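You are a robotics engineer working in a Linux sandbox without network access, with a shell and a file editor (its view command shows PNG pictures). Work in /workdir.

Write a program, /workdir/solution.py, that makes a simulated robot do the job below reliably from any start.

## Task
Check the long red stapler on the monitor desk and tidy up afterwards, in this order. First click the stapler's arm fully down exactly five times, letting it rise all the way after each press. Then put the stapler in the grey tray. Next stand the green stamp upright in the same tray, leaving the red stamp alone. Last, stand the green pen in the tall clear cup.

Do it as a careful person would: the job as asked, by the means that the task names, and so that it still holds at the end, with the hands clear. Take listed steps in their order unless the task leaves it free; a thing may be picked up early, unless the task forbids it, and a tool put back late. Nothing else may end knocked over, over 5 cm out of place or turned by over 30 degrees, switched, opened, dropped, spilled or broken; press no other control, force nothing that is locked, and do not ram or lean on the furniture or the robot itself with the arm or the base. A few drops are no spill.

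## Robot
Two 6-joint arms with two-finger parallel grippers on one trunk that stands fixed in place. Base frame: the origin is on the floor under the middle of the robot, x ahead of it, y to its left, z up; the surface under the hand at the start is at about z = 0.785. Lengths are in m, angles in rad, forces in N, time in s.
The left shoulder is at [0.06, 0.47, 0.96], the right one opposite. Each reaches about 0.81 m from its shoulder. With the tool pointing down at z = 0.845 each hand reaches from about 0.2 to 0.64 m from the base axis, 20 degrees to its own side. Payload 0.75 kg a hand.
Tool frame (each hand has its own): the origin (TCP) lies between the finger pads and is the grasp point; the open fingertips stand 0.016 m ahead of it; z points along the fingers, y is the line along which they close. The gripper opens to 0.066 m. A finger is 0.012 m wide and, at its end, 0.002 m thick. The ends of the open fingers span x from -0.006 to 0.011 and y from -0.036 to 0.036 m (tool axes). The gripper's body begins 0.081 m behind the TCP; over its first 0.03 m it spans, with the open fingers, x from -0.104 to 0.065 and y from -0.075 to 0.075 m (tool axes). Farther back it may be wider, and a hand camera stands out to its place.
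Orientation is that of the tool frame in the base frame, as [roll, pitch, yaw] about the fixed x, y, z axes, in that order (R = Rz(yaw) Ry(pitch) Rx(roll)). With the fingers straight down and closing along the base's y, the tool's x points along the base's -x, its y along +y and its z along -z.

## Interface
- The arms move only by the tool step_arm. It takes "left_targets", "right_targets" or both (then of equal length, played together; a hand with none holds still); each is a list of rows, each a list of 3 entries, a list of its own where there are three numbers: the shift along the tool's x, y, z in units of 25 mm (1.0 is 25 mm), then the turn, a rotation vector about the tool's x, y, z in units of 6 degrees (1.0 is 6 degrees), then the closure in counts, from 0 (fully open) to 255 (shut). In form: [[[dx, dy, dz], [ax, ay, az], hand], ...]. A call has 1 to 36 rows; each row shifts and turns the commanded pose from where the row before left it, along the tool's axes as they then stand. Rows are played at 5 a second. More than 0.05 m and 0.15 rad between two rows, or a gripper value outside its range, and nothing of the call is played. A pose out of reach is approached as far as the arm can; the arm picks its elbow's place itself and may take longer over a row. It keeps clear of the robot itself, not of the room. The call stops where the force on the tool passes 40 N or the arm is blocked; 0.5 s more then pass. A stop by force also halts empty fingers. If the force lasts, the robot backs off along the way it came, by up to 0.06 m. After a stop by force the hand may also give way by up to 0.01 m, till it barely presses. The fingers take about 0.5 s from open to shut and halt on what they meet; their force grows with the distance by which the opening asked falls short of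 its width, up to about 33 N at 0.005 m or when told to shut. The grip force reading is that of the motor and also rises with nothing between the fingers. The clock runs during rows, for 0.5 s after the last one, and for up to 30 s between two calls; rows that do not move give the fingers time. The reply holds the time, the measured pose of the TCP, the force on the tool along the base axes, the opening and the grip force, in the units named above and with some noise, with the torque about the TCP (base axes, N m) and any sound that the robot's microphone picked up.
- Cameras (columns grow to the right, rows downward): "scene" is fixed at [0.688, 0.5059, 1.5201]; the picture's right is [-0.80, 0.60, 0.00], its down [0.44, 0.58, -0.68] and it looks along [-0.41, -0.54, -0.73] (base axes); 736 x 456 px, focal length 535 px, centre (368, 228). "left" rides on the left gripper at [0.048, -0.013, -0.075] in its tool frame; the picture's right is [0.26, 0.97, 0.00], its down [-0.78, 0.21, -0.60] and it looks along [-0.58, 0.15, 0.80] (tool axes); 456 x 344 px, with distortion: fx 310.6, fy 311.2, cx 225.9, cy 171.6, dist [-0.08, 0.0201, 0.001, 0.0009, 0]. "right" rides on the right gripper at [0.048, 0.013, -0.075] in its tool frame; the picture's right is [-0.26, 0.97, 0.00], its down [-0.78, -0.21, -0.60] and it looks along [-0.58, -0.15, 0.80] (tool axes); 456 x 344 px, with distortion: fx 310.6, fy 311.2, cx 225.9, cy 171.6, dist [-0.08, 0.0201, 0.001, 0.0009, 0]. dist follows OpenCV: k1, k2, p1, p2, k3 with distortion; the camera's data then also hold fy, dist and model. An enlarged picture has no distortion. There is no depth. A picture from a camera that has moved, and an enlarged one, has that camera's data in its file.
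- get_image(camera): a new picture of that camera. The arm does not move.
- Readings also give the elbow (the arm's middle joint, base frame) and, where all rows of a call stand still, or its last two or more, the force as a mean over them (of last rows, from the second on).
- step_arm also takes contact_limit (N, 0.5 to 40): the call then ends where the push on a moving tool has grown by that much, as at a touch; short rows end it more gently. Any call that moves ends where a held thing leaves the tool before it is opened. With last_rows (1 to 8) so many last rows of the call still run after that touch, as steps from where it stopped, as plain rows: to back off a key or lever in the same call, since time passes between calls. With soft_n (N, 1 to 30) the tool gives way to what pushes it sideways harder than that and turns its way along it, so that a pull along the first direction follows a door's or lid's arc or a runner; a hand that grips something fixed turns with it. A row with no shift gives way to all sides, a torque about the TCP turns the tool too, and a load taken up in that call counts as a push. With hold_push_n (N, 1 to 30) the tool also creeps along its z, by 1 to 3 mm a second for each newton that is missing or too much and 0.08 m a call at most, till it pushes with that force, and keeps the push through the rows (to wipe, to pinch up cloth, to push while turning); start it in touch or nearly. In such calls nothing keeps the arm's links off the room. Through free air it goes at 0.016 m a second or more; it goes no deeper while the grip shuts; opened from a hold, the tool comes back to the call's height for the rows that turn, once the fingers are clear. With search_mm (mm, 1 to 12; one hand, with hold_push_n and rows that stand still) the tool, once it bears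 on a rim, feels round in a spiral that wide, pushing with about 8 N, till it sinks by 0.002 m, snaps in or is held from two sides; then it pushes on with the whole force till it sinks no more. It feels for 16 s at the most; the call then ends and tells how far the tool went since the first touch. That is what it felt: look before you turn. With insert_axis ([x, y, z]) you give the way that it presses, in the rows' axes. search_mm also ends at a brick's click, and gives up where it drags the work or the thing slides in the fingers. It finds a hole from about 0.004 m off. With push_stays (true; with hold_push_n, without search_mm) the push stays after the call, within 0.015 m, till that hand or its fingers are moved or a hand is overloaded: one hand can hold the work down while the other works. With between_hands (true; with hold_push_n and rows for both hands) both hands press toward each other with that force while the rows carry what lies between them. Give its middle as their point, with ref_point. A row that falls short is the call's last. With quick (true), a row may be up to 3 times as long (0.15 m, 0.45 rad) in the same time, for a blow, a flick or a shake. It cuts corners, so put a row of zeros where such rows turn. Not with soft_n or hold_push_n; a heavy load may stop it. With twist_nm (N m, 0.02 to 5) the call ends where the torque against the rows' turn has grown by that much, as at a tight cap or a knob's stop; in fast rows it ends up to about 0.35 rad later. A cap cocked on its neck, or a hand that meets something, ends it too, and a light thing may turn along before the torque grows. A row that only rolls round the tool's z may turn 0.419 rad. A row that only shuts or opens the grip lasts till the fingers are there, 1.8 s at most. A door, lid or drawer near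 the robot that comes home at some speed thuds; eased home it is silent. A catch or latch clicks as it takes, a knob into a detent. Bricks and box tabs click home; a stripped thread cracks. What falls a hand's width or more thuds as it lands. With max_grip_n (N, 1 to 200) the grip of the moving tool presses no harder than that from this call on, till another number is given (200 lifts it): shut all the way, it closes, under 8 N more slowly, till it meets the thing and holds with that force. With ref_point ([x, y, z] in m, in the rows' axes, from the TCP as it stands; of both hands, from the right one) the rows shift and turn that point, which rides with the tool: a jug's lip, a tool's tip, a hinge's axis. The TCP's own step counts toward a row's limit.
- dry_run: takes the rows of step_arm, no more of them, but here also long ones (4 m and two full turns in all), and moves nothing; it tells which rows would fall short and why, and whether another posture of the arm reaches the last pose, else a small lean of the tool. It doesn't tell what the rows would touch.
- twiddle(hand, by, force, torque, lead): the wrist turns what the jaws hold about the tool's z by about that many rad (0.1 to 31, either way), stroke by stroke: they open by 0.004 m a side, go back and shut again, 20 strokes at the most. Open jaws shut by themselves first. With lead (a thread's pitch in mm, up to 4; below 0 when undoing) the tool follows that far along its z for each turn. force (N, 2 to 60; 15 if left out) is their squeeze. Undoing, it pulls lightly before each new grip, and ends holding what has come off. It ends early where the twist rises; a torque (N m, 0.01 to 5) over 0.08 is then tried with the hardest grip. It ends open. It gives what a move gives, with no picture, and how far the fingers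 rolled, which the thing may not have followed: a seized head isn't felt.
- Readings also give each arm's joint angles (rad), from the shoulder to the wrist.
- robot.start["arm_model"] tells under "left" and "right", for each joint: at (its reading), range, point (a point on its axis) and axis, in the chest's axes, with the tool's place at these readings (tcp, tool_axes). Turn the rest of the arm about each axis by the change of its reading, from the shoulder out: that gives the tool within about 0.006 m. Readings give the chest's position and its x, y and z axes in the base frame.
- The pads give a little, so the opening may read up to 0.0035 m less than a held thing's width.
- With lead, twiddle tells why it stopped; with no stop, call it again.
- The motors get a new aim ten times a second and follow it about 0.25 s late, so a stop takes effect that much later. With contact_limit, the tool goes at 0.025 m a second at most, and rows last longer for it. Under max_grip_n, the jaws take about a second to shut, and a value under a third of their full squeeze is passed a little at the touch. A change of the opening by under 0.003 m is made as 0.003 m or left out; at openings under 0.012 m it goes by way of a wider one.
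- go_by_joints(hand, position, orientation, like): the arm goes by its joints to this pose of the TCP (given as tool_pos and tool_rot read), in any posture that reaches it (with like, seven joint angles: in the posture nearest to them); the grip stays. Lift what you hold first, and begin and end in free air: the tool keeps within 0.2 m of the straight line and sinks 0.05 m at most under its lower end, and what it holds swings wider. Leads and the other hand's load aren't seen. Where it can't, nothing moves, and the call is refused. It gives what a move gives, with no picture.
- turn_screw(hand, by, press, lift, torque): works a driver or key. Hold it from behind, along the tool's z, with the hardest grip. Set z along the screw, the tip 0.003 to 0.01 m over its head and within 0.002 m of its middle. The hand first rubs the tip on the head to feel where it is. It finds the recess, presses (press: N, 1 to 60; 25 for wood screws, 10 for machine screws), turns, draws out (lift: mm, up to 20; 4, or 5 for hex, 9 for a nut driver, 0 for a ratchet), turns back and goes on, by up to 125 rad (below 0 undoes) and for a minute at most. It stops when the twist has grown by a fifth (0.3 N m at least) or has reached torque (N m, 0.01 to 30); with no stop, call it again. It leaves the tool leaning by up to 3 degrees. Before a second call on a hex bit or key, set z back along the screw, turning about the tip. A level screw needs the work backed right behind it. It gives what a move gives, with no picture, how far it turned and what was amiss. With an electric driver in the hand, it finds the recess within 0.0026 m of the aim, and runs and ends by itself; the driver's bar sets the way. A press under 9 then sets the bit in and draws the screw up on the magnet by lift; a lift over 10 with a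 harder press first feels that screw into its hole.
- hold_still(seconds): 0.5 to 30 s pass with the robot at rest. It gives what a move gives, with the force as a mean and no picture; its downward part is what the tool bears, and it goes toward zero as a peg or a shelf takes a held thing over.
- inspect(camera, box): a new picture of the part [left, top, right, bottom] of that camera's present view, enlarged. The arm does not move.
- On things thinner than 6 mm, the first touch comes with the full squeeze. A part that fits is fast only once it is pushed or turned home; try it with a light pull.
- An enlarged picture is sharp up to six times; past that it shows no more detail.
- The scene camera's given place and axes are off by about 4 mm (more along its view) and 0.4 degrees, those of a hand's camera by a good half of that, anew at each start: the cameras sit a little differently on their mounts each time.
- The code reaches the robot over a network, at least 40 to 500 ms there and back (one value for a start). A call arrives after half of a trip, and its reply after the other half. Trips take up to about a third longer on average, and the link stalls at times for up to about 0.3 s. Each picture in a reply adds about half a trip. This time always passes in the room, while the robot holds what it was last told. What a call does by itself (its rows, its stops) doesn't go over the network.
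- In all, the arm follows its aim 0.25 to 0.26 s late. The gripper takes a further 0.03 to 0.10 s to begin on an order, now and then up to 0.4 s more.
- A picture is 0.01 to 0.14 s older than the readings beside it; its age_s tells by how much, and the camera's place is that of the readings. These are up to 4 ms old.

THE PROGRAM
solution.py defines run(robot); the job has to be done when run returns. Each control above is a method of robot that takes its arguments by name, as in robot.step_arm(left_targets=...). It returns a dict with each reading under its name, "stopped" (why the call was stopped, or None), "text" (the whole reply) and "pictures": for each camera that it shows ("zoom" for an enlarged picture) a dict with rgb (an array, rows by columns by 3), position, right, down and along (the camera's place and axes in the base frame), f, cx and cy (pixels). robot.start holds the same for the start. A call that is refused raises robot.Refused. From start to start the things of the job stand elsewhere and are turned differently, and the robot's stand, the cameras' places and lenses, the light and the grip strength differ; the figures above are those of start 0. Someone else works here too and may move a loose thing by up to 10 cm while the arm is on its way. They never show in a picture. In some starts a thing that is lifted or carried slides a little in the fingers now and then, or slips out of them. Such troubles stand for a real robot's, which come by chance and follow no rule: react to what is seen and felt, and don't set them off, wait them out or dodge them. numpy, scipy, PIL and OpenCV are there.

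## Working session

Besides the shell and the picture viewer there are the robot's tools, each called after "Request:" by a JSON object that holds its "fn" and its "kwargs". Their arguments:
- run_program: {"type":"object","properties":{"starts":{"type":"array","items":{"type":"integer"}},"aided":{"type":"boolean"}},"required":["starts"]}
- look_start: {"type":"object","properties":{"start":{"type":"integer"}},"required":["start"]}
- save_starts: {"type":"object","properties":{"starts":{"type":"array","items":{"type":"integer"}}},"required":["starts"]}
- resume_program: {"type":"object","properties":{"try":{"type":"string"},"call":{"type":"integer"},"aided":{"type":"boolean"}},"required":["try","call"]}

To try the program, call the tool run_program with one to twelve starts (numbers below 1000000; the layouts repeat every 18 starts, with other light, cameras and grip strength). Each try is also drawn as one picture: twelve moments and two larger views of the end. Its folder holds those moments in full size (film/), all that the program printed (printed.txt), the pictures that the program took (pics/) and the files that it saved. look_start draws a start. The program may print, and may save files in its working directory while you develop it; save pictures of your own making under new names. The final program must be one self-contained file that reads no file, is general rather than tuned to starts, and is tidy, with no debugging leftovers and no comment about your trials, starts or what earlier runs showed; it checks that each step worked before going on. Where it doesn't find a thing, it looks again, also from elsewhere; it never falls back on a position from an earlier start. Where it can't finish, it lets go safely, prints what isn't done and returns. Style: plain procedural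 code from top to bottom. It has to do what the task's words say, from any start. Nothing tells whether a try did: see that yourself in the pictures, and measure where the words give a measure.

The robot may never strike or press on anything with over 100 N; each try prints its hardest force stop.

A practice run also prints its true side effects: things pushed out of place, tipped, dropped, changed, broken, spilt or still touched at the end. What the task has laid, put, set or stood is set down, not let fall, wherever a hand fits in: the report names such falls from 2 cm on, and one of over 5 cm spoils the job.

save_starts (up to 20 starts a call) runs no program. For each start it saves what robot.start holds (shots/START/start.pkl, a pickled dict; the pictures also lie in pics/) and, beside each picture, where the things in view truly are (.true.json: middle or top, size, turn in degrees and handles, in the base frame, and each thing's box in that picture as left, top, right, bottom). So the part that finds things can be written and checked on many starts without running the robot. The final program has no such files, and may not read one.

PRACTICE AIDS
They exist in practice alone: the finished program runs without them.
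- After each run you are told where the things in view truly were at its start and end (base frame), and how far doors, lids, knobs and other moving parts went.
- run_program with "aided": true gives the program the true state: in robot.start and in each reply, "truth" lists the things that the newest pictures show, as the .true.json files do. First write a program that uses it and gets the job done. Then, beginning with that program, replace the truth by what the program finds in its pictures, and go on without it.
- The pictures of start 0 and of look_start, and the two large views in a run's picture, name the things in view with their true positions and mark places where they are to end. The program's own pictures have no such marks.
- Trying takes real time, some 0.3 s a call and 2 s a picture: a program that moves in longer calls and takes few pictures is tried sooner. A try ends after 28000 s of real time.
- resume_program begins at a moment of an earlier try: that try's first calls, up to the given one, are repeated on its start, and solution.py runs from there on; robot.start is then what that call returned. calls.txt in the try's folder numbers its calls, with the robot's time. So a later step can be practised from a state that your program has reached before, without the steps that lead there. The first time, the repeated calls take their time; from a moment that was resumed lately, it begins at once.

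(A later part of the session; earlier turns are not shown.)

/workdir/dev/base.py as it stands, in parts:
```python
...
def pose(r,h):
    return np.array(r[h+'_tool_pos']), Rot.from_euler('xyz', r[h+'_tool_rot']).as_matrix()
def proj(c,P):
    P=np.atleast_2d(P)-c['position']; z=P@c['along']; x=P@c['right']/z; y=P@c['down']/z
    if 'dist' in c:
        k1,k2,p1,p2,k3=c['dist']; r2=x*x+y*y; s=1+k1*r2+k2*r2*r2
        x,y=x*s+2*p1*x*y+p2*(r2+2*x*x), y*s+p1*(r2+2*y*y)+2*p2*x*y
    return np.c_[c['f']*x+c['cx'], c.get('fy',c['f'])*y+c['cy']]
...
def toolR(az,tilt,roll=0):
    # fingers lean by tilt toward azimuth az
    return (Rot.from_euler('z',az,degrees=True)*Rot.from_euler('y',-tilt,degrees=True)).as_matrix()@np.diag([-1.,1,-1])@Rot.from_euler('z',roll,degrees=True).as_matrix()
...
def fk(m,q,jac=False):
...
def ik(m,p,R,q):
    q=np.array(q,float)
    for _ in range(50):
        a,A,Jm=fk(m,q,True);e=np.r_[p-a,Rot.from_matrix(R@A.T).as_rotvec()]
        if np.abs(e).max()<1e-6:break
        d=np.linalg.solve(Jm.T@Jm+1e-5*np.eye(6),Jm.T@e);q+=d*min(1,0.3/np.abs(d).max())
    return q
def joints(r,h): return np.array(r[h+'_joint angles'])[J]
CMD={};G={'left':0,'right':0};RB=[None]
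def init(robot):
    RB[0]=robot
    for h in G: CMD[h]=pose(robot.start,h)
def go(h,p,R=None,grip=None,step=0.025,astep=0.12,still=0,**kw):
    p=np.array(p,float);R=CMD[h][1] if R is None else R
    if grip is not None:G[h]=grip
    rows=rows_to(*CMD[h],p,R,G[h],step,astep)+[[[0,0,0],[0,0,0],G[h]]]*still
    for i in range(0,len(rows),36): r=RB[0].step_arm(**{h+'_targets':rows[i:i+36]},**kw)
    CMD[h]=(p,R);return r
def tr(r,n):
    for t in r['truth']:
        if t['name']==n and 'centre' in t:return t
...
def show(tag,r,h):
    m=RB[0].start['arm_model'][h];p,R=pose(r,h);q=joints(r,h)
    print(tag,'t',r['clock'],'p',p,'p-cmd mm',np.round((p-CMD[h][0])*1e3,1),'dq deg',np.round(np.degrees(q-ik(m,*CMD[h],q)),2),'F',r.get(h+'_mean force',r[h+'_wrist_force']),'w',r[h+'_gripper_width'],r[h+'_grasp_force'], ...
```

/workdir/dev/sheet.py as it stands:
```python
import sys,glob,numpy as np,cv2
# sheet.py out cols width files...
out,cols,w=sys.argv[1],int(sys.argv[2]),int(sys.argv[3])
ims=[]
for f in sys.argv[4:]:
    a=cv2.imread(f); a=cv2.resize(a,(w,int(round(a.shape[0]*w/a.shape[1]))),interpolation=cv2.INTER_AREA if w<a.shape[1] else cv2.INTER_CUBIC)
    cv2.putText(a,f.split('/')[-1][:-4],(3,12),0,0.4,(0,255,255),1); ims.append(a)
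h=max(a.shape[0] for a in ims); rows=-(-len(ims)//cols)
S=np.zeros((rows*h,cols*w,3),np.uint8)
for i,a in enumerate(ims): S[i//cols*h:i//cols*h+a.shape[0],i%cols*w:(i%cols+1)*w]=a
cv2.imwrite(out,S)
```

Request:
{"fn": "run_program", "kwargs": {"starts": [2], "aided": true}}

```text
start 2: the program ran to its end; ended at 62 s after 49 calls; force stops 0; side effects: none; picture: runs/003_start2/film.png
truly, at the start (base frame, m): stapler arm middle [0.404, -0.024, 0.826], turned to -0.0 degrees (shut 0.0, open 9.0); stapler middle [0.405, -0.024, 0.801], turned -176.0 degrees; scrap tray top [0.449, -0.26, 0.788], turned 112.0 degrees; passed stamp middle [0.56, -0.02, 0.82], turned -90.0 degrees; pen middle [0.388, 0.238, 0.79], turned 89.0 degrees; tall sample cup middle [0.433, 0.061, 0.828], turned -90.0 degrees; scrap tray middle [0.449, -0.26, 0.796], turned 112.0 degrees; computer power button middle [0.627, 0.185, 0.914], slid to -0.0 (shut 0.0, open 0.004); reject stamp middle [0.53, 0.25, 0.82], turned -90.0 degrees
truly, at the end (base frame, m): stapler arm middle [0.341, -0.001, 0.826], turned to -0.0 degrees (shut 0.0, open 9.0); stapler middle [0.343, -0.001, 0.801], turned 180.0 degrees; scrap tray top [0.449, -0.26, 0.788], turned 112.0 degrees; passed stamp middle [0.56, -0.02, 0.82], turned -90.0 degrees; pen middle [0.388, 0.238, 0.79], turned 89.0 degrees; tall sample cup middle [0.433, 0.061, 0.828], turned -90.0 degrees; power adapter middle [0.665, -0.095, 0.801], turned -98.0 degrees; scrap tray middle [0.449, -0.26, 0.796], turned 112.0 degrees; tied cable bundle middle [0.676, 0.066, 0.799], turned -78.0 degrees; computer power button middle [0.627, 0.185, 0.914], slid to -0.0 (shut 0.0, open 0.004); reject stamp middle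 [0.53, 0.25, 0.82], turned -90.0 degrees; adapter cord middle [0.717, -0.254, 0.789]
truly, parts that move: stapler arm turns from 0 (shut) to 9 (open) degrees: -0 at the start, -0 to -0 on the way, -0 at the end; computer power button slides from 0 (shut) to 4 (open) mm: -0 at the start, -0 to -0 on the way, -0 at the end
 mm [1.4 2.  6.6] dq deg [-0.06 -0.14 -0.97  0.34  0.68 -0.36] F [4.74, 6.24, 5.47] w 0.0 18.5  
     now -0.0 [0.343, 0.0, 0.801] 180.0
-0.005 t 45.4 p [ 0.4474 -0.0205  0.8437] p-cmd mm [1.5 2.4 7.7] dq deg [-0.06 -0.17 -1.17  0.25  0.79 -0.34] F [4.11, 5.76, 6.05] w 0.0 18.9  
     now -0.0 [0.343, 0.0, 0.801] 180.0
-0.010 t 46.6 p [ 0.4474 -0.0213  0.8376] p-cmd mm [1.5 1.6 6.6] dq deg [-0.06 -0.09 -1.18  0.29  0.94 -0.33] F [-0.52, -0.6, 4.38] w 0.0 18.8  
     now -0.0 [0.343, 0.0, 0.801] 180.0
-0.015 t 47.9 p [ 0.4477 -0.0205  0.833 ] p-cmd mm [1.8 2.4 7. ] dq deg [-0.06 -0.03 -1.33  0.32  0.91 -0.25] F [3.27, 3.79, 5.55] w 0.0 18.2  
     now -0.0 [0.343, 0.0, 0.801] 180.0
-0.020 t 49.4 p [ 0.4474 -0.0207  0.8276] p-cmd mm [1.5 2.2 6.6] dq deg [-0.06 -0.04 -1.11  0.24  0.75 -0.23] F [4.6, 5.5, 5.87] w 0.0 18.6  
     now -0.0 [0.343, 0.0, 0.801] 180.0
-0.025 t 50.6 p [ 0.4477 -0.0206  0.8246] p-cmd mm [1.8 2.3 8.6] dq deg [-0.06 -0.24 -1.26  0.27  0.98 -0.32] F [4.43, 5.35, 5.81] w 0.0 18.8  
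     now -0.0 [0.343, 0.0, 0.801] 180.0
-0.030 t 51.9 p [ 0.4475 -0.0212  0.8186] p-cmd mm [1.6 1.7 7.6] dq deg [-0.06 -0.33 -0.82  0.3   0.79 -0.19] F [3.0, 2.82, 5.37] w 0.0 19.1  
     now -0.0 [0.343, 0.0, 0.801] 180.0
-0.035 t 53.3 p [ 0.4472 -0.0212  0.8128] p-cmd mm [1.3 1.7 6.8] dq deg [-0.06 -0.32 -0.63  0.28  0.48 -0.11] F [5.13, 5.4, 5.51] w 0.0 18.9  
     now -0.0 [0.343, 0.0, 0.801] 180.0
-0.040 t 54.6 p [ 0.4475 -0.0211  0.8092] p-cmd mm [1.6 1.8 8.2] dq deg [-0.06 -0.45 -0.71  0.32  0.67 -0.08] F [4.4, 5.49, 5.8] w 0.0 18.8  
     now -0.0 [0.343, 0.0, 0.801] 180.0
-0.045 t 55.8 p [ 0.4473 -0.021   0.8044] p-cmd mm [1.4 1.9 8.4] dq deg [-0.06 -0.52 -0.71  0.35  0.57 -0.17] F [4.58, 5.42, 5.99] w 0.0 19.1  
     now -0.0 [0.343, 0.0, 0.801] 180.0
-0.050 t 57.3 p [ 0.4475 -0.0208  0.7998] p-cmd mm [1.6 2.1 8.8] dq deg [-0.06 -0.5  -0.74  0.27  0.74 -0.26] F [3.27, 4.14, 8.09] w 0.0 18.8  
     now -0.0 [0.343, 0.0, 0.801] 180.0
-0.055 t 58.5 p [ 0.4476 -0.0208  0.7998] p-cmd mm [ 1.7  2.1 13.8] dq deg [-0.06 -0.94 -0.86  0.31  1.18 -0.35] F [-0.17, 0.86, 14.01] w 0.0 19.1  
     now -0.0 [0.343, 0.0, 0.801] 180.0
-0.060 t 59.8 p [ 0.4478 -0.0207  0.7997] p-cmd mm [ 1.9  2.2 18.7] dq deg [-0.06 -1.46 -0.84  0.23  1.67 -0.43] F [-1.61, -1.25, 18.22] w 0.0 19.0  
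     now -0.0 [0.343, 0.0, 0.801] 180.0
up t 62.1 p [ 0.4445 -0.0264  0.8772] p-cmd mm [ -1.4  -3.5 -23.8] dq deg [-0.06  2.22  0.06  0.04  0.17 -0.06] F [-2.27, -2.19, -8.42] w 0.0 19.2
```

```bash
cd /workdir; d=$(ls -d runs/* | tail -1); echo $d; cat $d/printed.txt | cut -c1-260; ls $d/pics/*.png
```

```text
runs/003_start2
arrive t 2.0 p [ 0.3957 -0.1202  0.9728] p-cmd mm [-4.3 -0.2  2.8] dq deg [ 0.41 -0.47  0.25  0.06  0.6   0.37] F [-13.1, -13.4, -3.2] w 0.0 18.6  
still t 3.7 p [ 0.3965 -0.1195  0.9723] p-cmd mm [-3.5  0.5  2.3] dq deg [ 0.41 -0.42  0.13  0.06  0.43  0.37] F [-11.36, -11.48, -2.11] w 0.0 19.1  
still t 5.3 p [ 0.3968 -0.1192  0.9725] p-cmd mm [-3.2  0.8  2.5] dq deg [ 0.29 -0.42  0.08  0.06  0.43  0.37] F [-9.65, -10.44, -1.5] w 0.0 19.0  
(0, 0, 0.03) t 7.2 p [ 0.3988 -0.1205  0.9933] p-cmd mm [-1.2 -0.5 -6.7] dq deg [ 0.06  0.5   0.38 -0.07 -0.09  0.15] F [-8.53, -8.76, -7.55] w 0.0 18.9  
(0, 0, -0.03) t 9.1 p [ 0.4001 -0.1191  0.9751] p-cmd mm [0.1 0.9 5.1] dq deg [ 0.06 -0.3  -0.44  0.06  0.32 -0.09] F [3.96, 4.85, 6.31] w 0.0 18.7  
(0.03, 0, 0) t 10.9 p [ 0.4284 -0.1189  0.9718] p-cmd mm [-1.6  1.1  1.8] dq deg [ 0.26 -0.24  0.05 -0.15 -0.02  0.24] F [-15.39, -14.68, -5.54] w 0.0 18.8  
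(-0.03, 0, 0) t 12.9 p [ 0.4025 -0.1199  0.9584] p-cmd mm [  2.5   0.1 -11.6] dq deg [-0.22  1.87 -0.84  0.06  0.54 -0.2 ] F [16.34, 16.76, 2.38] w 0.0 18.9  
(0, 0.03, 0) t 14.6 p [ 0.3991 -0.0909  0.9723] p-cmd mm [-0.9 -0.9  2.3] dq deg [-0.06 -0.42  0.3  -0.04  0.06 -0.04] F [-13.13, -17.35, -5.77] w 0.0 18.6  
(0, -0.03, 0) t 16.2 p [ 0.4002 -0.1198  0.9573] p-cmd mm [  0.2   0.2 -12.7] dq deg [ 0.06  1.59 -0.15 -0.11  0.2   0.08] F [14.65, 17.25, 2.2] w 0.0 19.0  
(0, 0, 0.003) t 17.5 p [ 0.4    -0.1201  0.9576] p-cmd mm [  0.   -0.1 -15.4] dq deg [ 0.06  1.58  0.27 -0.13 -0.32  0.13] F [6.85, 8.91, -4.63] w 0.0 19.4  
(0, 0, 0.003) t 18.7 p [ 0.3989 -0.1216  0.9589] p-cmd mm [ -1.1  -1.6 -17.1] dq deg [ 0.06  1.62  0.58 -0.14 -0.22  0.06] F [-0.25, 0.73, -8.5] w 0.0 18.9  
(0, 0, 0.003) t 19.9 p [ 0.3995 -0.1211  0.9621] p-cmd mm [ -0.5  -1.1 -16.9] dq deg [ 0.06  1.71  0.56 -0.16 -0.17  0.11] F [-2.06, -1.43, -9.03] w 0.0 19.5  
(0, 0, 0.003) t 21.2 p [ 0.3996 -0.1206  0.9644] p-cmd mm [ -0.4  -0.6 -17.6] dq deg [ 0.06  1.8   0.48 -0.17 -0.18  0.16] F [-1.35, -1.27, -9.59] w 0.0 19.3  
(0, 0, 0.003) t 22.5 p [ 0.3995 -0.1208  0.9672] p-cmd mm [ -0.5  -0.8 -17.8] dq deg [ 0.06  1.77  0.53 -0.18 -0.31  0.2 ] F [-1.13, -1.06, -9.71] w 0.0 19.1  
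(0, 0, 0.003) t 23.7 p [ 0.3992 -0.1213  0.9703] p-cmd mm [ -0.8  -1.3 -17.7] dq deg [ 0.06  1.62  0.71 -0.2  -0.22  0.25] F [-0.68, -0.53, -9.56] w 0.0 19.1  
(0, 0, 10) t 25.2 p [ 0.3989 -0.121   0.9724] p-cmd mm [ -1.1  -1.  -15.6] dq deg [ 0.07  1.56  0.37 -0.03  0.07 -0.23] F [-0.44, -1.34, -8.58] w 0.0 18.6  
(0, 0, -10) t 26.6 p [ 0.3987 -0.1206  0.9731] p-cmd mm [ -1.3  -0.6 -14.9] dq deg [0.06 1.56 0.36 0.09 0.07 0.48] F [2.09, 2.6, -5.92] w 0.0 18.8  
(10, 0, 0) t 28.1 p [ 0.3991 -0.1223  0.9903] p-cmd mm [-0.9 -2.3  2.3] dq deg [-0.12 -0.58  0.37  0.04  0.14  0.06] F [-12.52, -16.58, -5.94] w 0.0 18.5  
(-10, 0, 0) t 29.5 p [ 0.3991 -0.1176  0.9765] p-cmd mm [ -0.9   2.4 -11.5] dq deg [ 0.29  1.56 -0.44 -0.14  0.35  0.25] F [15.01, 18.05, 3.14] w 0.0 19.1  
(0, 10, 0) t 31.0 p [ 0.3977 -0.1202  0.9906] p-cmd mm [-2.3 -0.2  2.6] dq deg [ 0.18 -0.65  0.53 -0.02 -0.18  0.11] F [-14.55, -14.03, -5.85] w 0.0 19.4  
(0, -10, 0) t 32.5 p [ 0.4013 -0.1195  0.9757] p-cmd mm [  1.3   0.5 -12.3] dq deg [-0.11  1.73 -0.5   0.09  0.47 -0.15] F [16.62, 16.69, 3.16] w 0.0 18.2  
above t 34.5 p [ 0.4437 -0.0217  0.9131] p-cmd mm [-1.3 -0.7  2.1] dq deg [ 0.04 -0.63  0.83  0.19 -0.27 -0.08] F [-20.6, -26.4, -5.1] w 0.0 19.0  
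above t 36.0 p [ 0.4441 -0.0191  0.8832] p-cmd mm [-0.9  1.9  7.2] dq deg [ 0.15 -0.45 -0.52  0.16  0.56 -0.2 ] F [3.97, 6.3, 6.11] w 0.0 18.6  
0.025 t 37.5 p [ 0.4453 -0.0215  0.8729] p-cmd mm [-0.6  1.4  6.9] dq deg [ 0.11 -0.54 -0.25  0.19  0.4  -0.26] F [3.42, 4.77, 5.83] w 0.0 18.8  
     now -0.0 [0.405, -0.024, 0.801] -176.0
0.020 t 38.7 p [ 0.4451 -0.0214  0.8674] p-cmd mm [-0.8  1.5  6.4] dq deg [ 0.11 -0.54 -0.15  0.22  0.34 -0.25] F [3.98, 6.33, 5.82] w 0.0 19.1  
     now -0.0 [0.405, -0.024, 0.801] -176.0
0.015 t 39.9 p [ 0.4457 -0.0208  0.8622] p-cmd mm [-0.2  2.1  6.2] dq deg [ 0.11 -0.28 -0.64  0.25  0.51 -0.35] F [1.62, 2.64, 5.37] w 0.0 18.8  
     now -0.0 [0.343, 0.0, 0.801] 180.0
0.010 t 41.4 p [ 0.4461 -0.0207  0.8586] p-cmd mm [0.2 2.2 7.6] dq deg [-0.   -0.25 -0.94  0.28  0.71 -0.33] F [2.52, 4.22, 5.86] w 0.0 18.7  
     now -0.0 [0.343, 0.0, 0.801] 180.0
0.005 t 42.6 p [ 0.4472 -0.0208  0.8518] p-cmd mm [1.3 2.1 5.8] dq deg [-0.06  0.04 -1.25  0.31  0.79 -0.43] F [0.82, 1.68, 5.41] w 0.0 19.3  
     now -0.0 [0.343, 0.0, 0.801] 180.0
-0.000 t 43.9 p [ 0.4473 -0.0209  0.8476] p-cmd mm [1.4 2.  6.6] dq deg [-0.06 -0.14 -0.97  0.34  0.68 -0.36] F [4.74, 6.24, 5.47] w 0.0 18.5  
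     now -0.0 [0.343, 0.0, 0.801] 180.0
-0.005 t 45.4 p [ 0.4474 -0.0205  0.8437] p-cmd mm [1.5 2.4 7.7] dq deg [-0.06 -0.17 -1.17  0.25  0.79 -0.34] F [4.11, 5.76, 6.05] w 0.0 18.9  
     now -0.0 [0.343, 0.0, 0.801] 180.0
-0.010 t 46.6 p [ 0.4474 -0.0213  0.8376] p-cmd mm [1.5 1.6 6.6] dq deg [-0.06 -0.09 -1.18  0.29  0.94 -0.33] F [-0.52, -0.6, 4.38] w 0.0 18.8  
     now -0.0 [0.343, 0.0, 0.801] 180.0
-0.015 t 47.9 p [ 0.4477 -0.0205  0.833 ] p-cmd mm [1.8 2.4 7. ] dq deg [-0.06 -0.03 -1.33  0.32  0.91 -0.25] F [3.27, 3.79, 5.55] w 0.0 18.2  
     now -0.0 [0.343, 0.0, 0.801] 180.0
-0.020 t 49.4 p [ 0.4474 -0.0207  0.8276] p-cmd mm [1.5 2.2 6.6] dq deg [-0.06 -0.04 -1.11  0.24  0.75 -0.23] F [4.6, 5.5, 5.87] w 0.0 18.6  
     now -0.0 [0.343, 0.0, 0.801] 180.0
-0.025 t 50.6 p [ 0.4477 -0.0206  0.8246] p-cmd mm [1.8 2.3 8.6] dq deg [-0.06 -0.24 -1.26  0.27  0.98 -0.32] F [4.43, 5.35, 5.81] w 0.0 18.8  
     now -0.0 [0.343, 0.0, 0.801] 180.0
-0.030 t 51.9 p [ 0.4475 -0.0212  0.8186] p-cmd mm [1.6 1.7 7.6] dq deg [-0.06 -0.33 -0.82  0.3   0.79 -0.19] F [3.0, 2.82, 5.37] w 0.0 19.1  
     now -0.0 [0.343, 0.0, 0.801] 180.0
-0.035 t 53.3 p [ 0.4472 -0.0212  0.8128] p-cmd mm [1.3 1.7 6.8] dq deg [-0.06 -0.32 -0.63  0.28  0.48 -0.11] F [5.13, 5.4, 5.51] w 0.0 18.9  
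     now -0.0 [0.343, 0.0, 0.801] 180.0
-0.040 t 54.6 p [ 0.4475 -0.0211  0.8092] p-cmd mm [1.6 1.8 8.2] dq deg [-0.06 -0.45 -0.71  0.32  0.67 -0.08] F [4.4, 5.49, 5.8] w 0.0 18.8  
     now -0.0 [0.343, 0.0, 0.801] 180.0
-0.045 t 55.8 p [ 0.4473 -0.021   0.8044] p-cmd mm [1.4 1.9 8.4] dq deg [-0.06 -0.52 -0.71  0.35  0.57 -0.17] F [4.58, 5.42, 5.99] w 0.0 19.1  
     now -0.0 [0.343, 0.0, 0.801] 180.0
-0.050 t 57.3 p [ 0.4475 -0.0208  0.7998] p-cmd mm [1.6 2.1 8.8] dq deg [-0.06 -0.5  -0.74  0.27  0.74 -0.26] F [3.27, 4.14, 8.09] w 0.0 18.8  
     now -0.0 [0.343, 0.0, 0.801] 180.0
-0.055 t 58.5 p [ 0.4476 -0.0208  0.7998] p-cmd mm [ 1.7  2.1 13.8] dq deg [-0.06 -0.94 -0.86  0.31  1.18 -0.35] F [-0.17, 0.86, 14.01] w 0.0 19.1  
     now -0.0 [0.343, 0.0, 0.801] 180.0
-0.060 t 59.8 p [ 0.4478 -0.0207  0.7997] p-cmd mm [ 1.9  2.2 18.7] dq deg [-0.06 -1.46 -0.84  0.23  1.67 -0.43] F [-1.61, -1.25, 18.22] w 0.0 19.0  
     now -0.0 [0.343, 0.0, 0.801] 180.0
up t 62.1 p [ 0.4445 -0.0264  0.8772] p-cmd mm [ -1.4  -3.5 -23.8] dq deg [-0.06  2.22  0.06  0.04  0.17 -0.06] F [-2.27, -2.19, -8.42] w 0.0 19.2  
runs/003_start2/pics/000_left.png
runs/003_start2/pics/000_right.png
runs/003_start2/pics/000_scene.png
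runs/003_start2/pics/030_right.png
runs/003_start2/pics/035_zoom.png
runs/003_start2/pics/039_zoom.png
runs/003_start2/pics/044_zoom.png
runs/003_start2/pics/049_zoom.png
runs/003_start2/pics/054_zoom.png
runs/003_start2/pics/058_zoom.png
```

```bash
cd /workdir/runs/003_start2; ls film; python3 /workdir/dev/sheet.py /workdir/dev/s.png 3 456 pics/030_right.png pics/035_zoom.png pics/058_zoom.png film/05* film/06* film/07*
```

```text
00_0s.png
01_5s.png
02_11s.png
03_16s.png
04_22s.png
05_28s.png
06_40s.png
07_45s.png
08_51s.png
09_56s.png
10_62s.png
11_62s.png
```

View /workdir/dev/s.png

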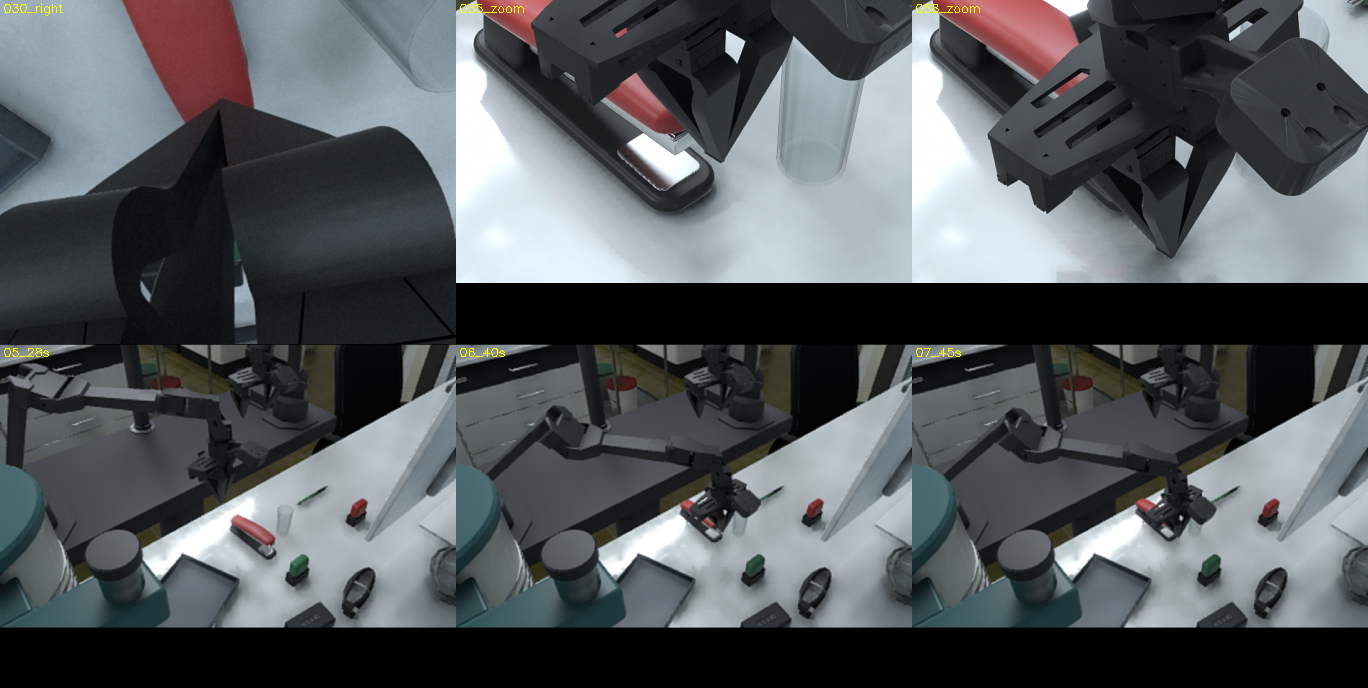

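```bash
cd /workdir; cat > dev/exp3.py <<'EOF'
def run(robot):
    init(robot);s=robot.start;h='right'
    sc=s['pictures']['scene']
    def look():
        t=robot.get_image(camera='scene');return t
    t=s
    R=toolR(4,10)
    for k in range(3):
        P=np.array(tr(t,'stapler arm')['handles'][0])
        print('handle',P)
        ok=True
        for z in [0.12,0.09,0.07,0.05,0.04,0.03,0.025,0.02]:
            r=go(h,P+[0,0,z],R,255);t=look();Q=np.array(tr(t,'stapler arm')['handles'][0]);print(z,r['clock'],pose(r,h)[0],Q)
            if np.linalg.norm(Q-P)>0.004: ok=False;go(h,P+[0,0,0.12]);break
        if ok:break
    u,v=proj(sc,P)[0];box=[int(u-70),int(v-50),int(u+50),int(v+30)]
    for z in list(np.arange(0.015,-0.061,-0.005)):
        r=go(h,P+[0,0,z],still=2);show('%.3f'%z,r,h)
        t=robot.inspect(camera='scene',box=box)
        print('     now',tr(t,'stapler arm')['now'],tr(t,'stapler')['centre'],tr(t,'stapler')['yaw'])
        if r['stopped']:break
    r=go(h,P+[0,0,0.06],still=2);show('up',r,h)
    r=go(h,P+[0,0,-0.06],step=0.005,contact_limit=25);show('cl',r,h);print(r['text'])
    r=go(h,CMD[h][0],still=1);show('cl',r,h)
    r=go(h,P+[0,0,0.03],still=2);show('up',r,h)
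EOF
cat dev/base.py dev/exp3.py > solution.py
```

```text
(no output)
```

Request:
{"fn": "run_program", "kwargs": {"starts": [2], "aided": true}}

```text
start 2: the program ran to its end; ended at 41 s after 52 calls; force stops 1, the hardest at 40 N; side effects: none; picture: runs/004_start2/film.png
truly, at the start (base frame, m): stapler arm middle [0.404, -0.024, 0.826], turned to -0.0 degrees (shut 0.0, open 9.0); stapler middle [0.405, -0.024, 0.801], turned -176.0 degrees; scrap tray top [0.449, -0.26, 0.788], turned 112.0 degrees; passed stamp middle [0.56, -0.02, 0.82], turned -90.0 degrees; pen middle [0.388, 0.238, 0.79], turned 89.0 degrees; tall sample cup middle [0.433, 0.061, 0.828], turned -90.0 degrees; scrap tray middle [0.449, -0.26, 0.796], turned 112.0 degrees; computer power button middle [0.627, 0.185, 0.914], slid to -0.0 (shut 0.0, open 0.004); reject stamp middle [0.53, 0.25, 0.82], turned -90.0 degrees
truly, at the end (base frame, m): stapler arm middle [0.401, -0.031, 0.826], turned to -0.0 degrees (shut 0.0, open 9.0); stapler middle [0.403, -0.031, 0.801], turned 180.0 degrees; scrap tray top [0.449, -0.26, 0.788], turned 112.0 degrees; passed stamp middle [0.56, -0.02, 0.82], turned -90.0 degrees; pen middle [0.388, 0.238, 0.79], turned 89.0 degrees; tall sample cup middle [0.433, 0.061, 0.828], turned -90.0 degrees; computer power button middle [0.627, 0.185, 0.914], slid to -0.0 (shut 0.0, open 0.004); power adapter middle [0.665, -0.095, 0.801], turned -98.0 degrees; scrap tray middle [0.449, -0.26, 0.796], turned 112.0 degrees; tied cable bundle middle [0.676, 0.066, 0.799], turned -78.0 degrees; reject stamp middle [0.53, 0.25, 0.82], turned -90.0 degrees; adapter cord middle [0.717, -0.254, 0.789]
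truly, parts that move: stapler arm turns from 0 (shut) to 9 (open) degrees: -0 at the start, -0 to 9 on the way, -0 at the end; computer power button slides from 0 (shut) to 4 (open) mm: -0 at the start, -0 to -0 on the way, -0 at the end
F [-5.5, -6.74, 36.7] w 0.0 0.1 stopped in row 3 (right hand): the force on the tool passed its limit at 40 N (the readings are from after the stop); the commanded pose is now the measured one ['stops so far: 1, the hardest at 40 N', 'stopped in row 3 (right hand): the force on the tool passed its limit at 40 N (the readings are from after the stop); the commanded pose is now the measured one']
     now 5.5 [0.403, -0.028, 0.801] -178.0
up t 36.7 p [ 0.4496 -0.02    0.9411] p-cmd mm [ 4.6  1.  40.1] dq deg [-0.19 -3.5  -0.56 -0.35  0.13 -0.5 ] F [-2.07, -1.64, -9.12] w 0.0 0.1  ['stops so far: 1, the hardest at 40 N']
cl t 38.0 p [ 0.4511 -0.0181  0.9379] p-cmd mm [  6.1   2.9 156.9] dq deg [ -0.19 -10.53  -9.73   0.35  15.49  -2.88] F [3.4, 4.0, 0.5] w 0.0 0.2 stopped in row 3 (right hand): the force on the tool changed by as much as was asked; the commanded pose now lies on the row's line, as far along as the tool got ['stops so far: 1, the hardest at 40 N', "stopped in row 3 (right hand): the force on the tool changed by as much as was asked; the commanded pose now lies on the row's line, as far along as the tool got"]
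clock: 38.0
left_tool_pos: [0.2781, 0.0821, 1.0805]
left_tool_rot: [3.129, -0.007, 3.14]
left_wrist_force: [-0.3, -0.1, 0.6]
left_torque: [-0.04, 0.0, 0.0]
left_gripper_width: 0.066
left_grasp_force: 0.1
left_joint angles: [1.058, 0.33, 0.0, 1.056, 0.002, 1.772, 1.056]
left_elbow: [0.135, 0.336, 1.2252]
right_tool_pos: [0.4511, -0.0181, 0.9379]
right_tool_rot: [3.086, 0.234, -3.075]
right_wrist_force: [3.4, 4.0, 0.5]
right_torque: [0.04, -0.11, 0.07]
right_gripper_width: 0.0
right_grasp_force: 0.2
right_joint angles: [0.902, 0.808, 0.0, 0.737, -0.136, 1.4, 0.838]
right_elbow: [0.22, -0.268, 1.124]
right joints allow a turn about the tool's z of: [2.094, -3.84]
chest position: [-0.0001, -0.0001, 0.96]
chest axes: [[1.0, 0.0, 0.0], [0.0, 1.0, 0.0], [0.0, 0.0, 1.0]]
stops so far: 1, the hardest at 40 N
stopped in row 3 (right hand): the force on the tool changed by as much as was asked; the commanded pose now lies on the row's line, as far along as the tool got
cl t 39.1 p [ 0.4516 -0.0174  0.9328] p-cmd mm [  6.6   3.6 151.8] dq deg [ -0.19 -10.65  -8.58   0.35  14.06  -2.43] F [14.59, 18.69, 3.55] w 0.0 0.0  ['stops so far: 1, the hardest at 40 N']
up t 40.9 p [ 0.4447 -0.0257  1.0467] p-cmd mm [ -0.3  -4.7 175.7] dq deg [ -0.08  -0.92 -31.83  -0.45  24.83  -3.17] F [-6.39, -8.95, -1.21] w 0.0 0.1  ['stops so far: 1, the hardest at 40 N']
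```

```bash
cd /workdir; d=$(ls -d runs/* | tail -1); echo $d; cat $d/printed.txt | grep -v -E "^(left_|chest)" | cut -c1-300
```

```text
runs/004_start2
handle [ 0.445 -0.021  0.841]
0.12 2.8 [ 0.4469 -0.02    0.9638] [ 0.445 -0.021  0.841]
0.09 4.1 [ 0.4458 -0.0216  0.9139] [ 0.445 -0.021  0.841]
0.07 5.2 [ 0.4459 -0.0218  0.8943] [ 0.445 -0.021  0.841]
0.05 6.5 [ 0.4466 -0.0209  0.8804] [ 0.445 -0.021  0.841]
0.04 7.5 [ 0.4455 -0.0224  0.8693] [ 0.445 -0.021  0.841]
0.03 8.6 [ 0.4454 -0.0226  0.8624] [ 0.445 -0.021  0.841]
0.025 9.9 [ 0.4457 -0.022   0.8601] [ 0.445 -0.021  0.841]
0.02 11.0 [ 0.4463 -0.0214  0.8586] [ 0.445 -0.021  0.841]
0.015 t 12.6 p [ 0.4472 -0.0209  0.8562] p-cmd mm [2.2 0.1 0.2] dq deg [-0.19  0.3  -0.72  0.15  0.39 -0.28] F [10.6, 12.7, 5.19] w 0.0 19.1  
     now 1.5 [0.405, -0.024, 0.801] -176.0
0.010 t 14.1 p [ 0.4476 -0.0201  0.8554] p-cmd mm [2.6 0.9 4.4] dq deg [-0.19  0.04 -0.96  0.06  0.54 -0.32] F [7.9, 9.11, 6.18] w 0.0 19.1  
     now 2.0 [0.405, -0.024, 0.801] -176.0
0.005 t 15.5 p [ 0.4487 -0.0203  0.852 ] p-cmd mm [3.7 0.7 6. ] dq deg [-0.19 -0.24 -0.71 -0.08  0.22 -0.19] F [9.34, 10.44, 6.63] w 0.0 18.5  
     now 4.0 [0.405, -0.024, 0.801] -176.0
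-0.000 t 17.0 p [ 0.4489 -0.0201  0.8507] p-cmd mm [3.9 0.9 9.7] dq deg [-0.19 -0.53 -0.95 -0.05  0.4  -0.17] F [5.3, 5.54, 8.63] w 0.0 18.8  
     now 4.8 [0.405, -0.024, 0.801] -176.0
-0.005 t 18.4 p [ 0.4494 -0.0199  0.8478] p-cmd mm [ 4.4  1.1 11.8] dq deg [-0.25 -0.84 -0.7  -0.14  0.28 -0.22] F [6.2, 5.73, 9.14] w 0.0 18.9  
     now 6.5 [0.405, -0.024, 0.801] -176.0
-0.010 t 19.9 p [ 0.4502 -0.0198  0.8445] p-cmd mm [ 5.2  1.2 13.5] dq deg [-0.25 -0.82 -1.   -0.22  0.49 -0.2 ] F [5.48, 4.84, 10.02] w 0.0 18.8  
     now 8.5 [0.405, -0.024, 0.801] -176.0
-0.015 t 21.3 p [ 0.4511 -0.0194  0.8433] p-cmd mm [ 6.1  1.6 17.3] dq deg [-0.25 -1.16 -0.98 -0.19  0.63 -0.29] F [10.82, 12.56, 15.74] w 0.0 19.3  
     now 9.0 [0.405, -0.024, 0.801] -176.0
-0.020 t 22.8 p [ 0.4517 -0.0182  0.843 ] p-cmd mm [ 6.7  2.8 22. ] dq deg [-0.25 -1.62 -0.87 -0.16  0.47 -0.27] F [12.47, 14.8, 19.38] w 0.0 19.0  
     now 9.0 [0.405, -0.024, 0.801] -176.0
-0.025 t 24.2 p [ 0.4521 -0.0177  0.8429] p-cmd mm [ 7.1  3.3 26.9] dq deg [-0.25 -2.22 -0.74 -0.18  0.41 -0.25] F [11.9, 13.87, 21.63] w 0.0 19.2  
     now 9.0 [0.405, -0.023, 0.801] -176.0
-0.030 t 25.7 p [ 0.453  -0.0167  0.8429] p-cmd mm [ 8.   4.3 31.9] dq deg [-0.25 -2.6  -0.99 -0.15  0.52 -0.17] F [4.31, 3.5, 21.06] w 0.0 19.3  
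     now 9.0 [0.405, -0.023, 0.801] -176.0
-0.035 t 27.2 p [ 0.454  -0.0153  0.8422] p-cmd mm [ 9.   5.7 36.2] dq deg [-0.25 -2.99 -0.92 -0.23  0.32 -0.15] F [10.07, 11.52, 26.32] w 0.0 18.7  
     now 9.0 [0.406, -0.023, 0.801] -176.0
-0.040 t 28.6 p [ 0.4551 -0.0142  0.842 ] p-cmd mm [10.1  6.8 41. ] dq deg [-0.25 -3.4  -1.   -0.31  0.34 -0.13] F [11.21, 12.68, 29.24] w 0.0 19.0  
     now 9.0 [0.406, -0.022, 0.801] -176.0
-0.045 t 30.1 p [ 0.456  -0.013   0.8418] p-cmd mm [11.   8.  45.8] dq deg [-0.25 -3.87 -1.   -0.27  0.29 -0.16] F [10.62, 12.08, 31.29] w 0.0 18.4  
     now 9.0 [0.406, -0.022, 0.801] -175.0
-0.050 t 31.6 p [ 0.457  -0.0108  0.8418] p-cmd mm [12.  10.2 50.8] dq deg [-0.19 -4.3  -1.03 -0.41  0.06 -0.13] F [5.54, 5.86, 31.64] w 0.0 18.7  
     now 9.0 [0.406, -0.021, 0.801] -175.0
-0.055 t 33.0 p [ 0.4575 -0.0096  0.8414] p-cmd mm [12.5 11.4 55.4] dq deg [-0.19 -4.75 -0.98 -0.37  0.05 -0.22] F [4.72, 4.64, 33.17] w 0.0 19.1  
     now 9.0 [0.406, -0.021, 0.801] -175.0
-0.060 t 34.5 p [ 0.4546 -0.0065  0.8337] p-cmd mm [ 9.6 14.5 52.7] dq deg [ 0.15 -4.4  -1.13 -0.16  0.08 -0.08] F [-5.5, -6.74, 36.7] w 0.0 0.1 stopped in row 3 (right hand): the force on the tool passed its limit at 40 N (the readings are from after the stop); the commanded pose is now the measure
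     now 5.5 [0.403, -0.028, 0.801] -178.0
up t 36.7 p [ 0.4496 -0.02    0.9411] p-cmd mm [ 4.6  1.  40.1] dq deg [-0.19 -3.5  -0.56 -0.35  0.13 -0.5 ] F [-2.07, -1.64, -9.12] w 0.0 0.1  ['stops so far: 1, the hardest at 40 N']
cl t 38.0 p [ 0.4511 -0.0181  0.9379] p-cmd mm [  6.1   2.9 156.9] dq deg [ -0.19 -10.53  -9.73   0.35  15.49  -2.88] F [3.4, 4.0, 0.5] w 0.0 0.2 stopped in row 3 (right hand): the force on the tool changed by as much as was asked; the commanded pose now lies on the row's line, as far along as the t
clock: 38.0
right_tool_pos: [0.4511, -0.0181, 0.9379]
right_tool_rot: [3.086, 0.234, -3.075]
right_wrist_force: [3.4, 4.0, 0.5]
right_torque: [0.04, -0.11, 0.07]
right_gripper_width: 0.0
right_grasp_force: 0.2
right_joint angles: [0.902, 0.808, 0.0, 0.737, -0.136, 1.4, 0.838]
right_elbow: [0.22, -0.268, 1.124]
right joints allow a turn about the tool's z of: [2.094, -3.84]
stops so far: 1, the hardest at 40 N
stopped in row 3 (right hand): the force on the tool changed by as much as was asked; the commanded pose now lies on the row's line, as far along as the tool got
cl t 39.1 p [ 0.4516 -0.0174  0.9328] p-cmd mm [  6.6   3.6 151.8] dq deg [ -0.19 -10.65  -8.58   0.35  14.06  -2.43] F [14.59, 18.69, 3.55] w 0.0 0.0  ['stops so far: 1, the hardest at 40 N']
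up t 40.9 p [ 0.4447 -0.0257  1.0467] p-cmd mm [ -0.3  -4.7 175.7] dq deg [ -0.08  -0.92 -31.83  -0.45  24.83  -3.17] F [-6.39, -8.95, -1.21] w 0.0 0.1  ['stops so far: 1, the hardest at 40 N']
```

```bash
cd /workdir
cat > dev/exp4.py <<'EOF'
def run(robot):
    init(robot);s=robot.start;sc=s['pictures']['scene'];out=[]
    rng=np.random.default_rng(int(s['left_tool_pos'][0]*1e4))
    park={'left':np.array([0.22,0.30,1.10]),'right':np.array([0.22,-0.27,1.10])}
    for h in park: r=go(h,park[h],toolR(0,0))
    t=robot.get_image(camera='scene');out.append(('scene',t['pictures']['scene'],r,t['truth']))
    T={n:tr(t,n) or tr(s,n) for n in ['stapler','passed stamp','pen','tall sample cup','scrap tray']}
    for n,x in T.items():
        c=np.array(x['centre']);c[2]+=0.012*(n=='stapler');u,v=proj(sc,c)[0];half=sc['f']/np.linalg.norm(c-sc['position'])*(max(x['size'])/2+0.025)
        box=[int(max(0,u-half*1.3)),int(max(0,v-half*.9)),int(min(736,u+half*1.3)),int(min(456,v+half*.9))]
        t=robot.inspect(camera='scene',box=box);out.append((n,t['pictures']['zoom'],r,t['truth']))
    for h in park:
        m=s['arm_model'][h];sg=1 if h=='left' else -1;n=0
        while n<14:
            names=['stapler','passed stamp','pen'] if h=='left' else ['stapler','passed stamp','scrap tray']
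            c=np.mean([T[k]['centre'] for k in names],0)+rng.normal(0,0.02,3)*[1,1,0]
            R=toolR(rng.uniform(-100,100)-sg*30,rng.uniform(-30,35))@Rot.from_rotvec([rng.uniform(-.4,.4),0,0]).as_matrix()
            p=c-R@(np.array([-0.42,0,0.9])*rng.uniform(0.24,0.36)+[0.048,0,-0.075])
            if not(0.94<p[2]<1.1 and 0.18<p[0]<T['passed stamp']['centre'][0]-0.12 and -0.2<p[1]<0.25 and sg*p[1]>-0.08):continue
            q=joints(r,h);ok=True
            p0,R0=CMD[h];w=Rot.from_matrix(R0.T@R).as_rotvec()
            for a in np.linspace(0.1,1,10):
                pp=p0+a*(p-p0);RR=R0@Rot.from_rotvec(a*w).as_matrix();q=ik(m,pp,RR,q)
                if np.linalg.norm(fk(m,q)[0]-pp)>1e-3 or not(q[2]>0.25 and 0.3<q[4]<2.1 and abs(q[3])<2.8 and abs(q[5])<2.8 and -1.6<q[1]<1.1):ok=False;break
            if not ok:continue
            n+=1;r=go(h,p,R,step=0.02,astep=0.1,still=2)
            if r['stopped']: print(r['stopped']);CMD[h]=pose(r,h)
            r=robot.hold_still(seconds=1)
            t=robot.inspect(camera=h,box=[0,0,456,344]);out.append((h,t['pictures']['zoom'],dict(r,cmd=CMD[h]),t['truth']))
        r=go(h,park[h],toolR(0,0))
    pickle.dump((s,out),open('data.pkl','wb'))
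EOF
cat dev/base.py dev/exp4.py > solution.py
```

```text
(no output)
```

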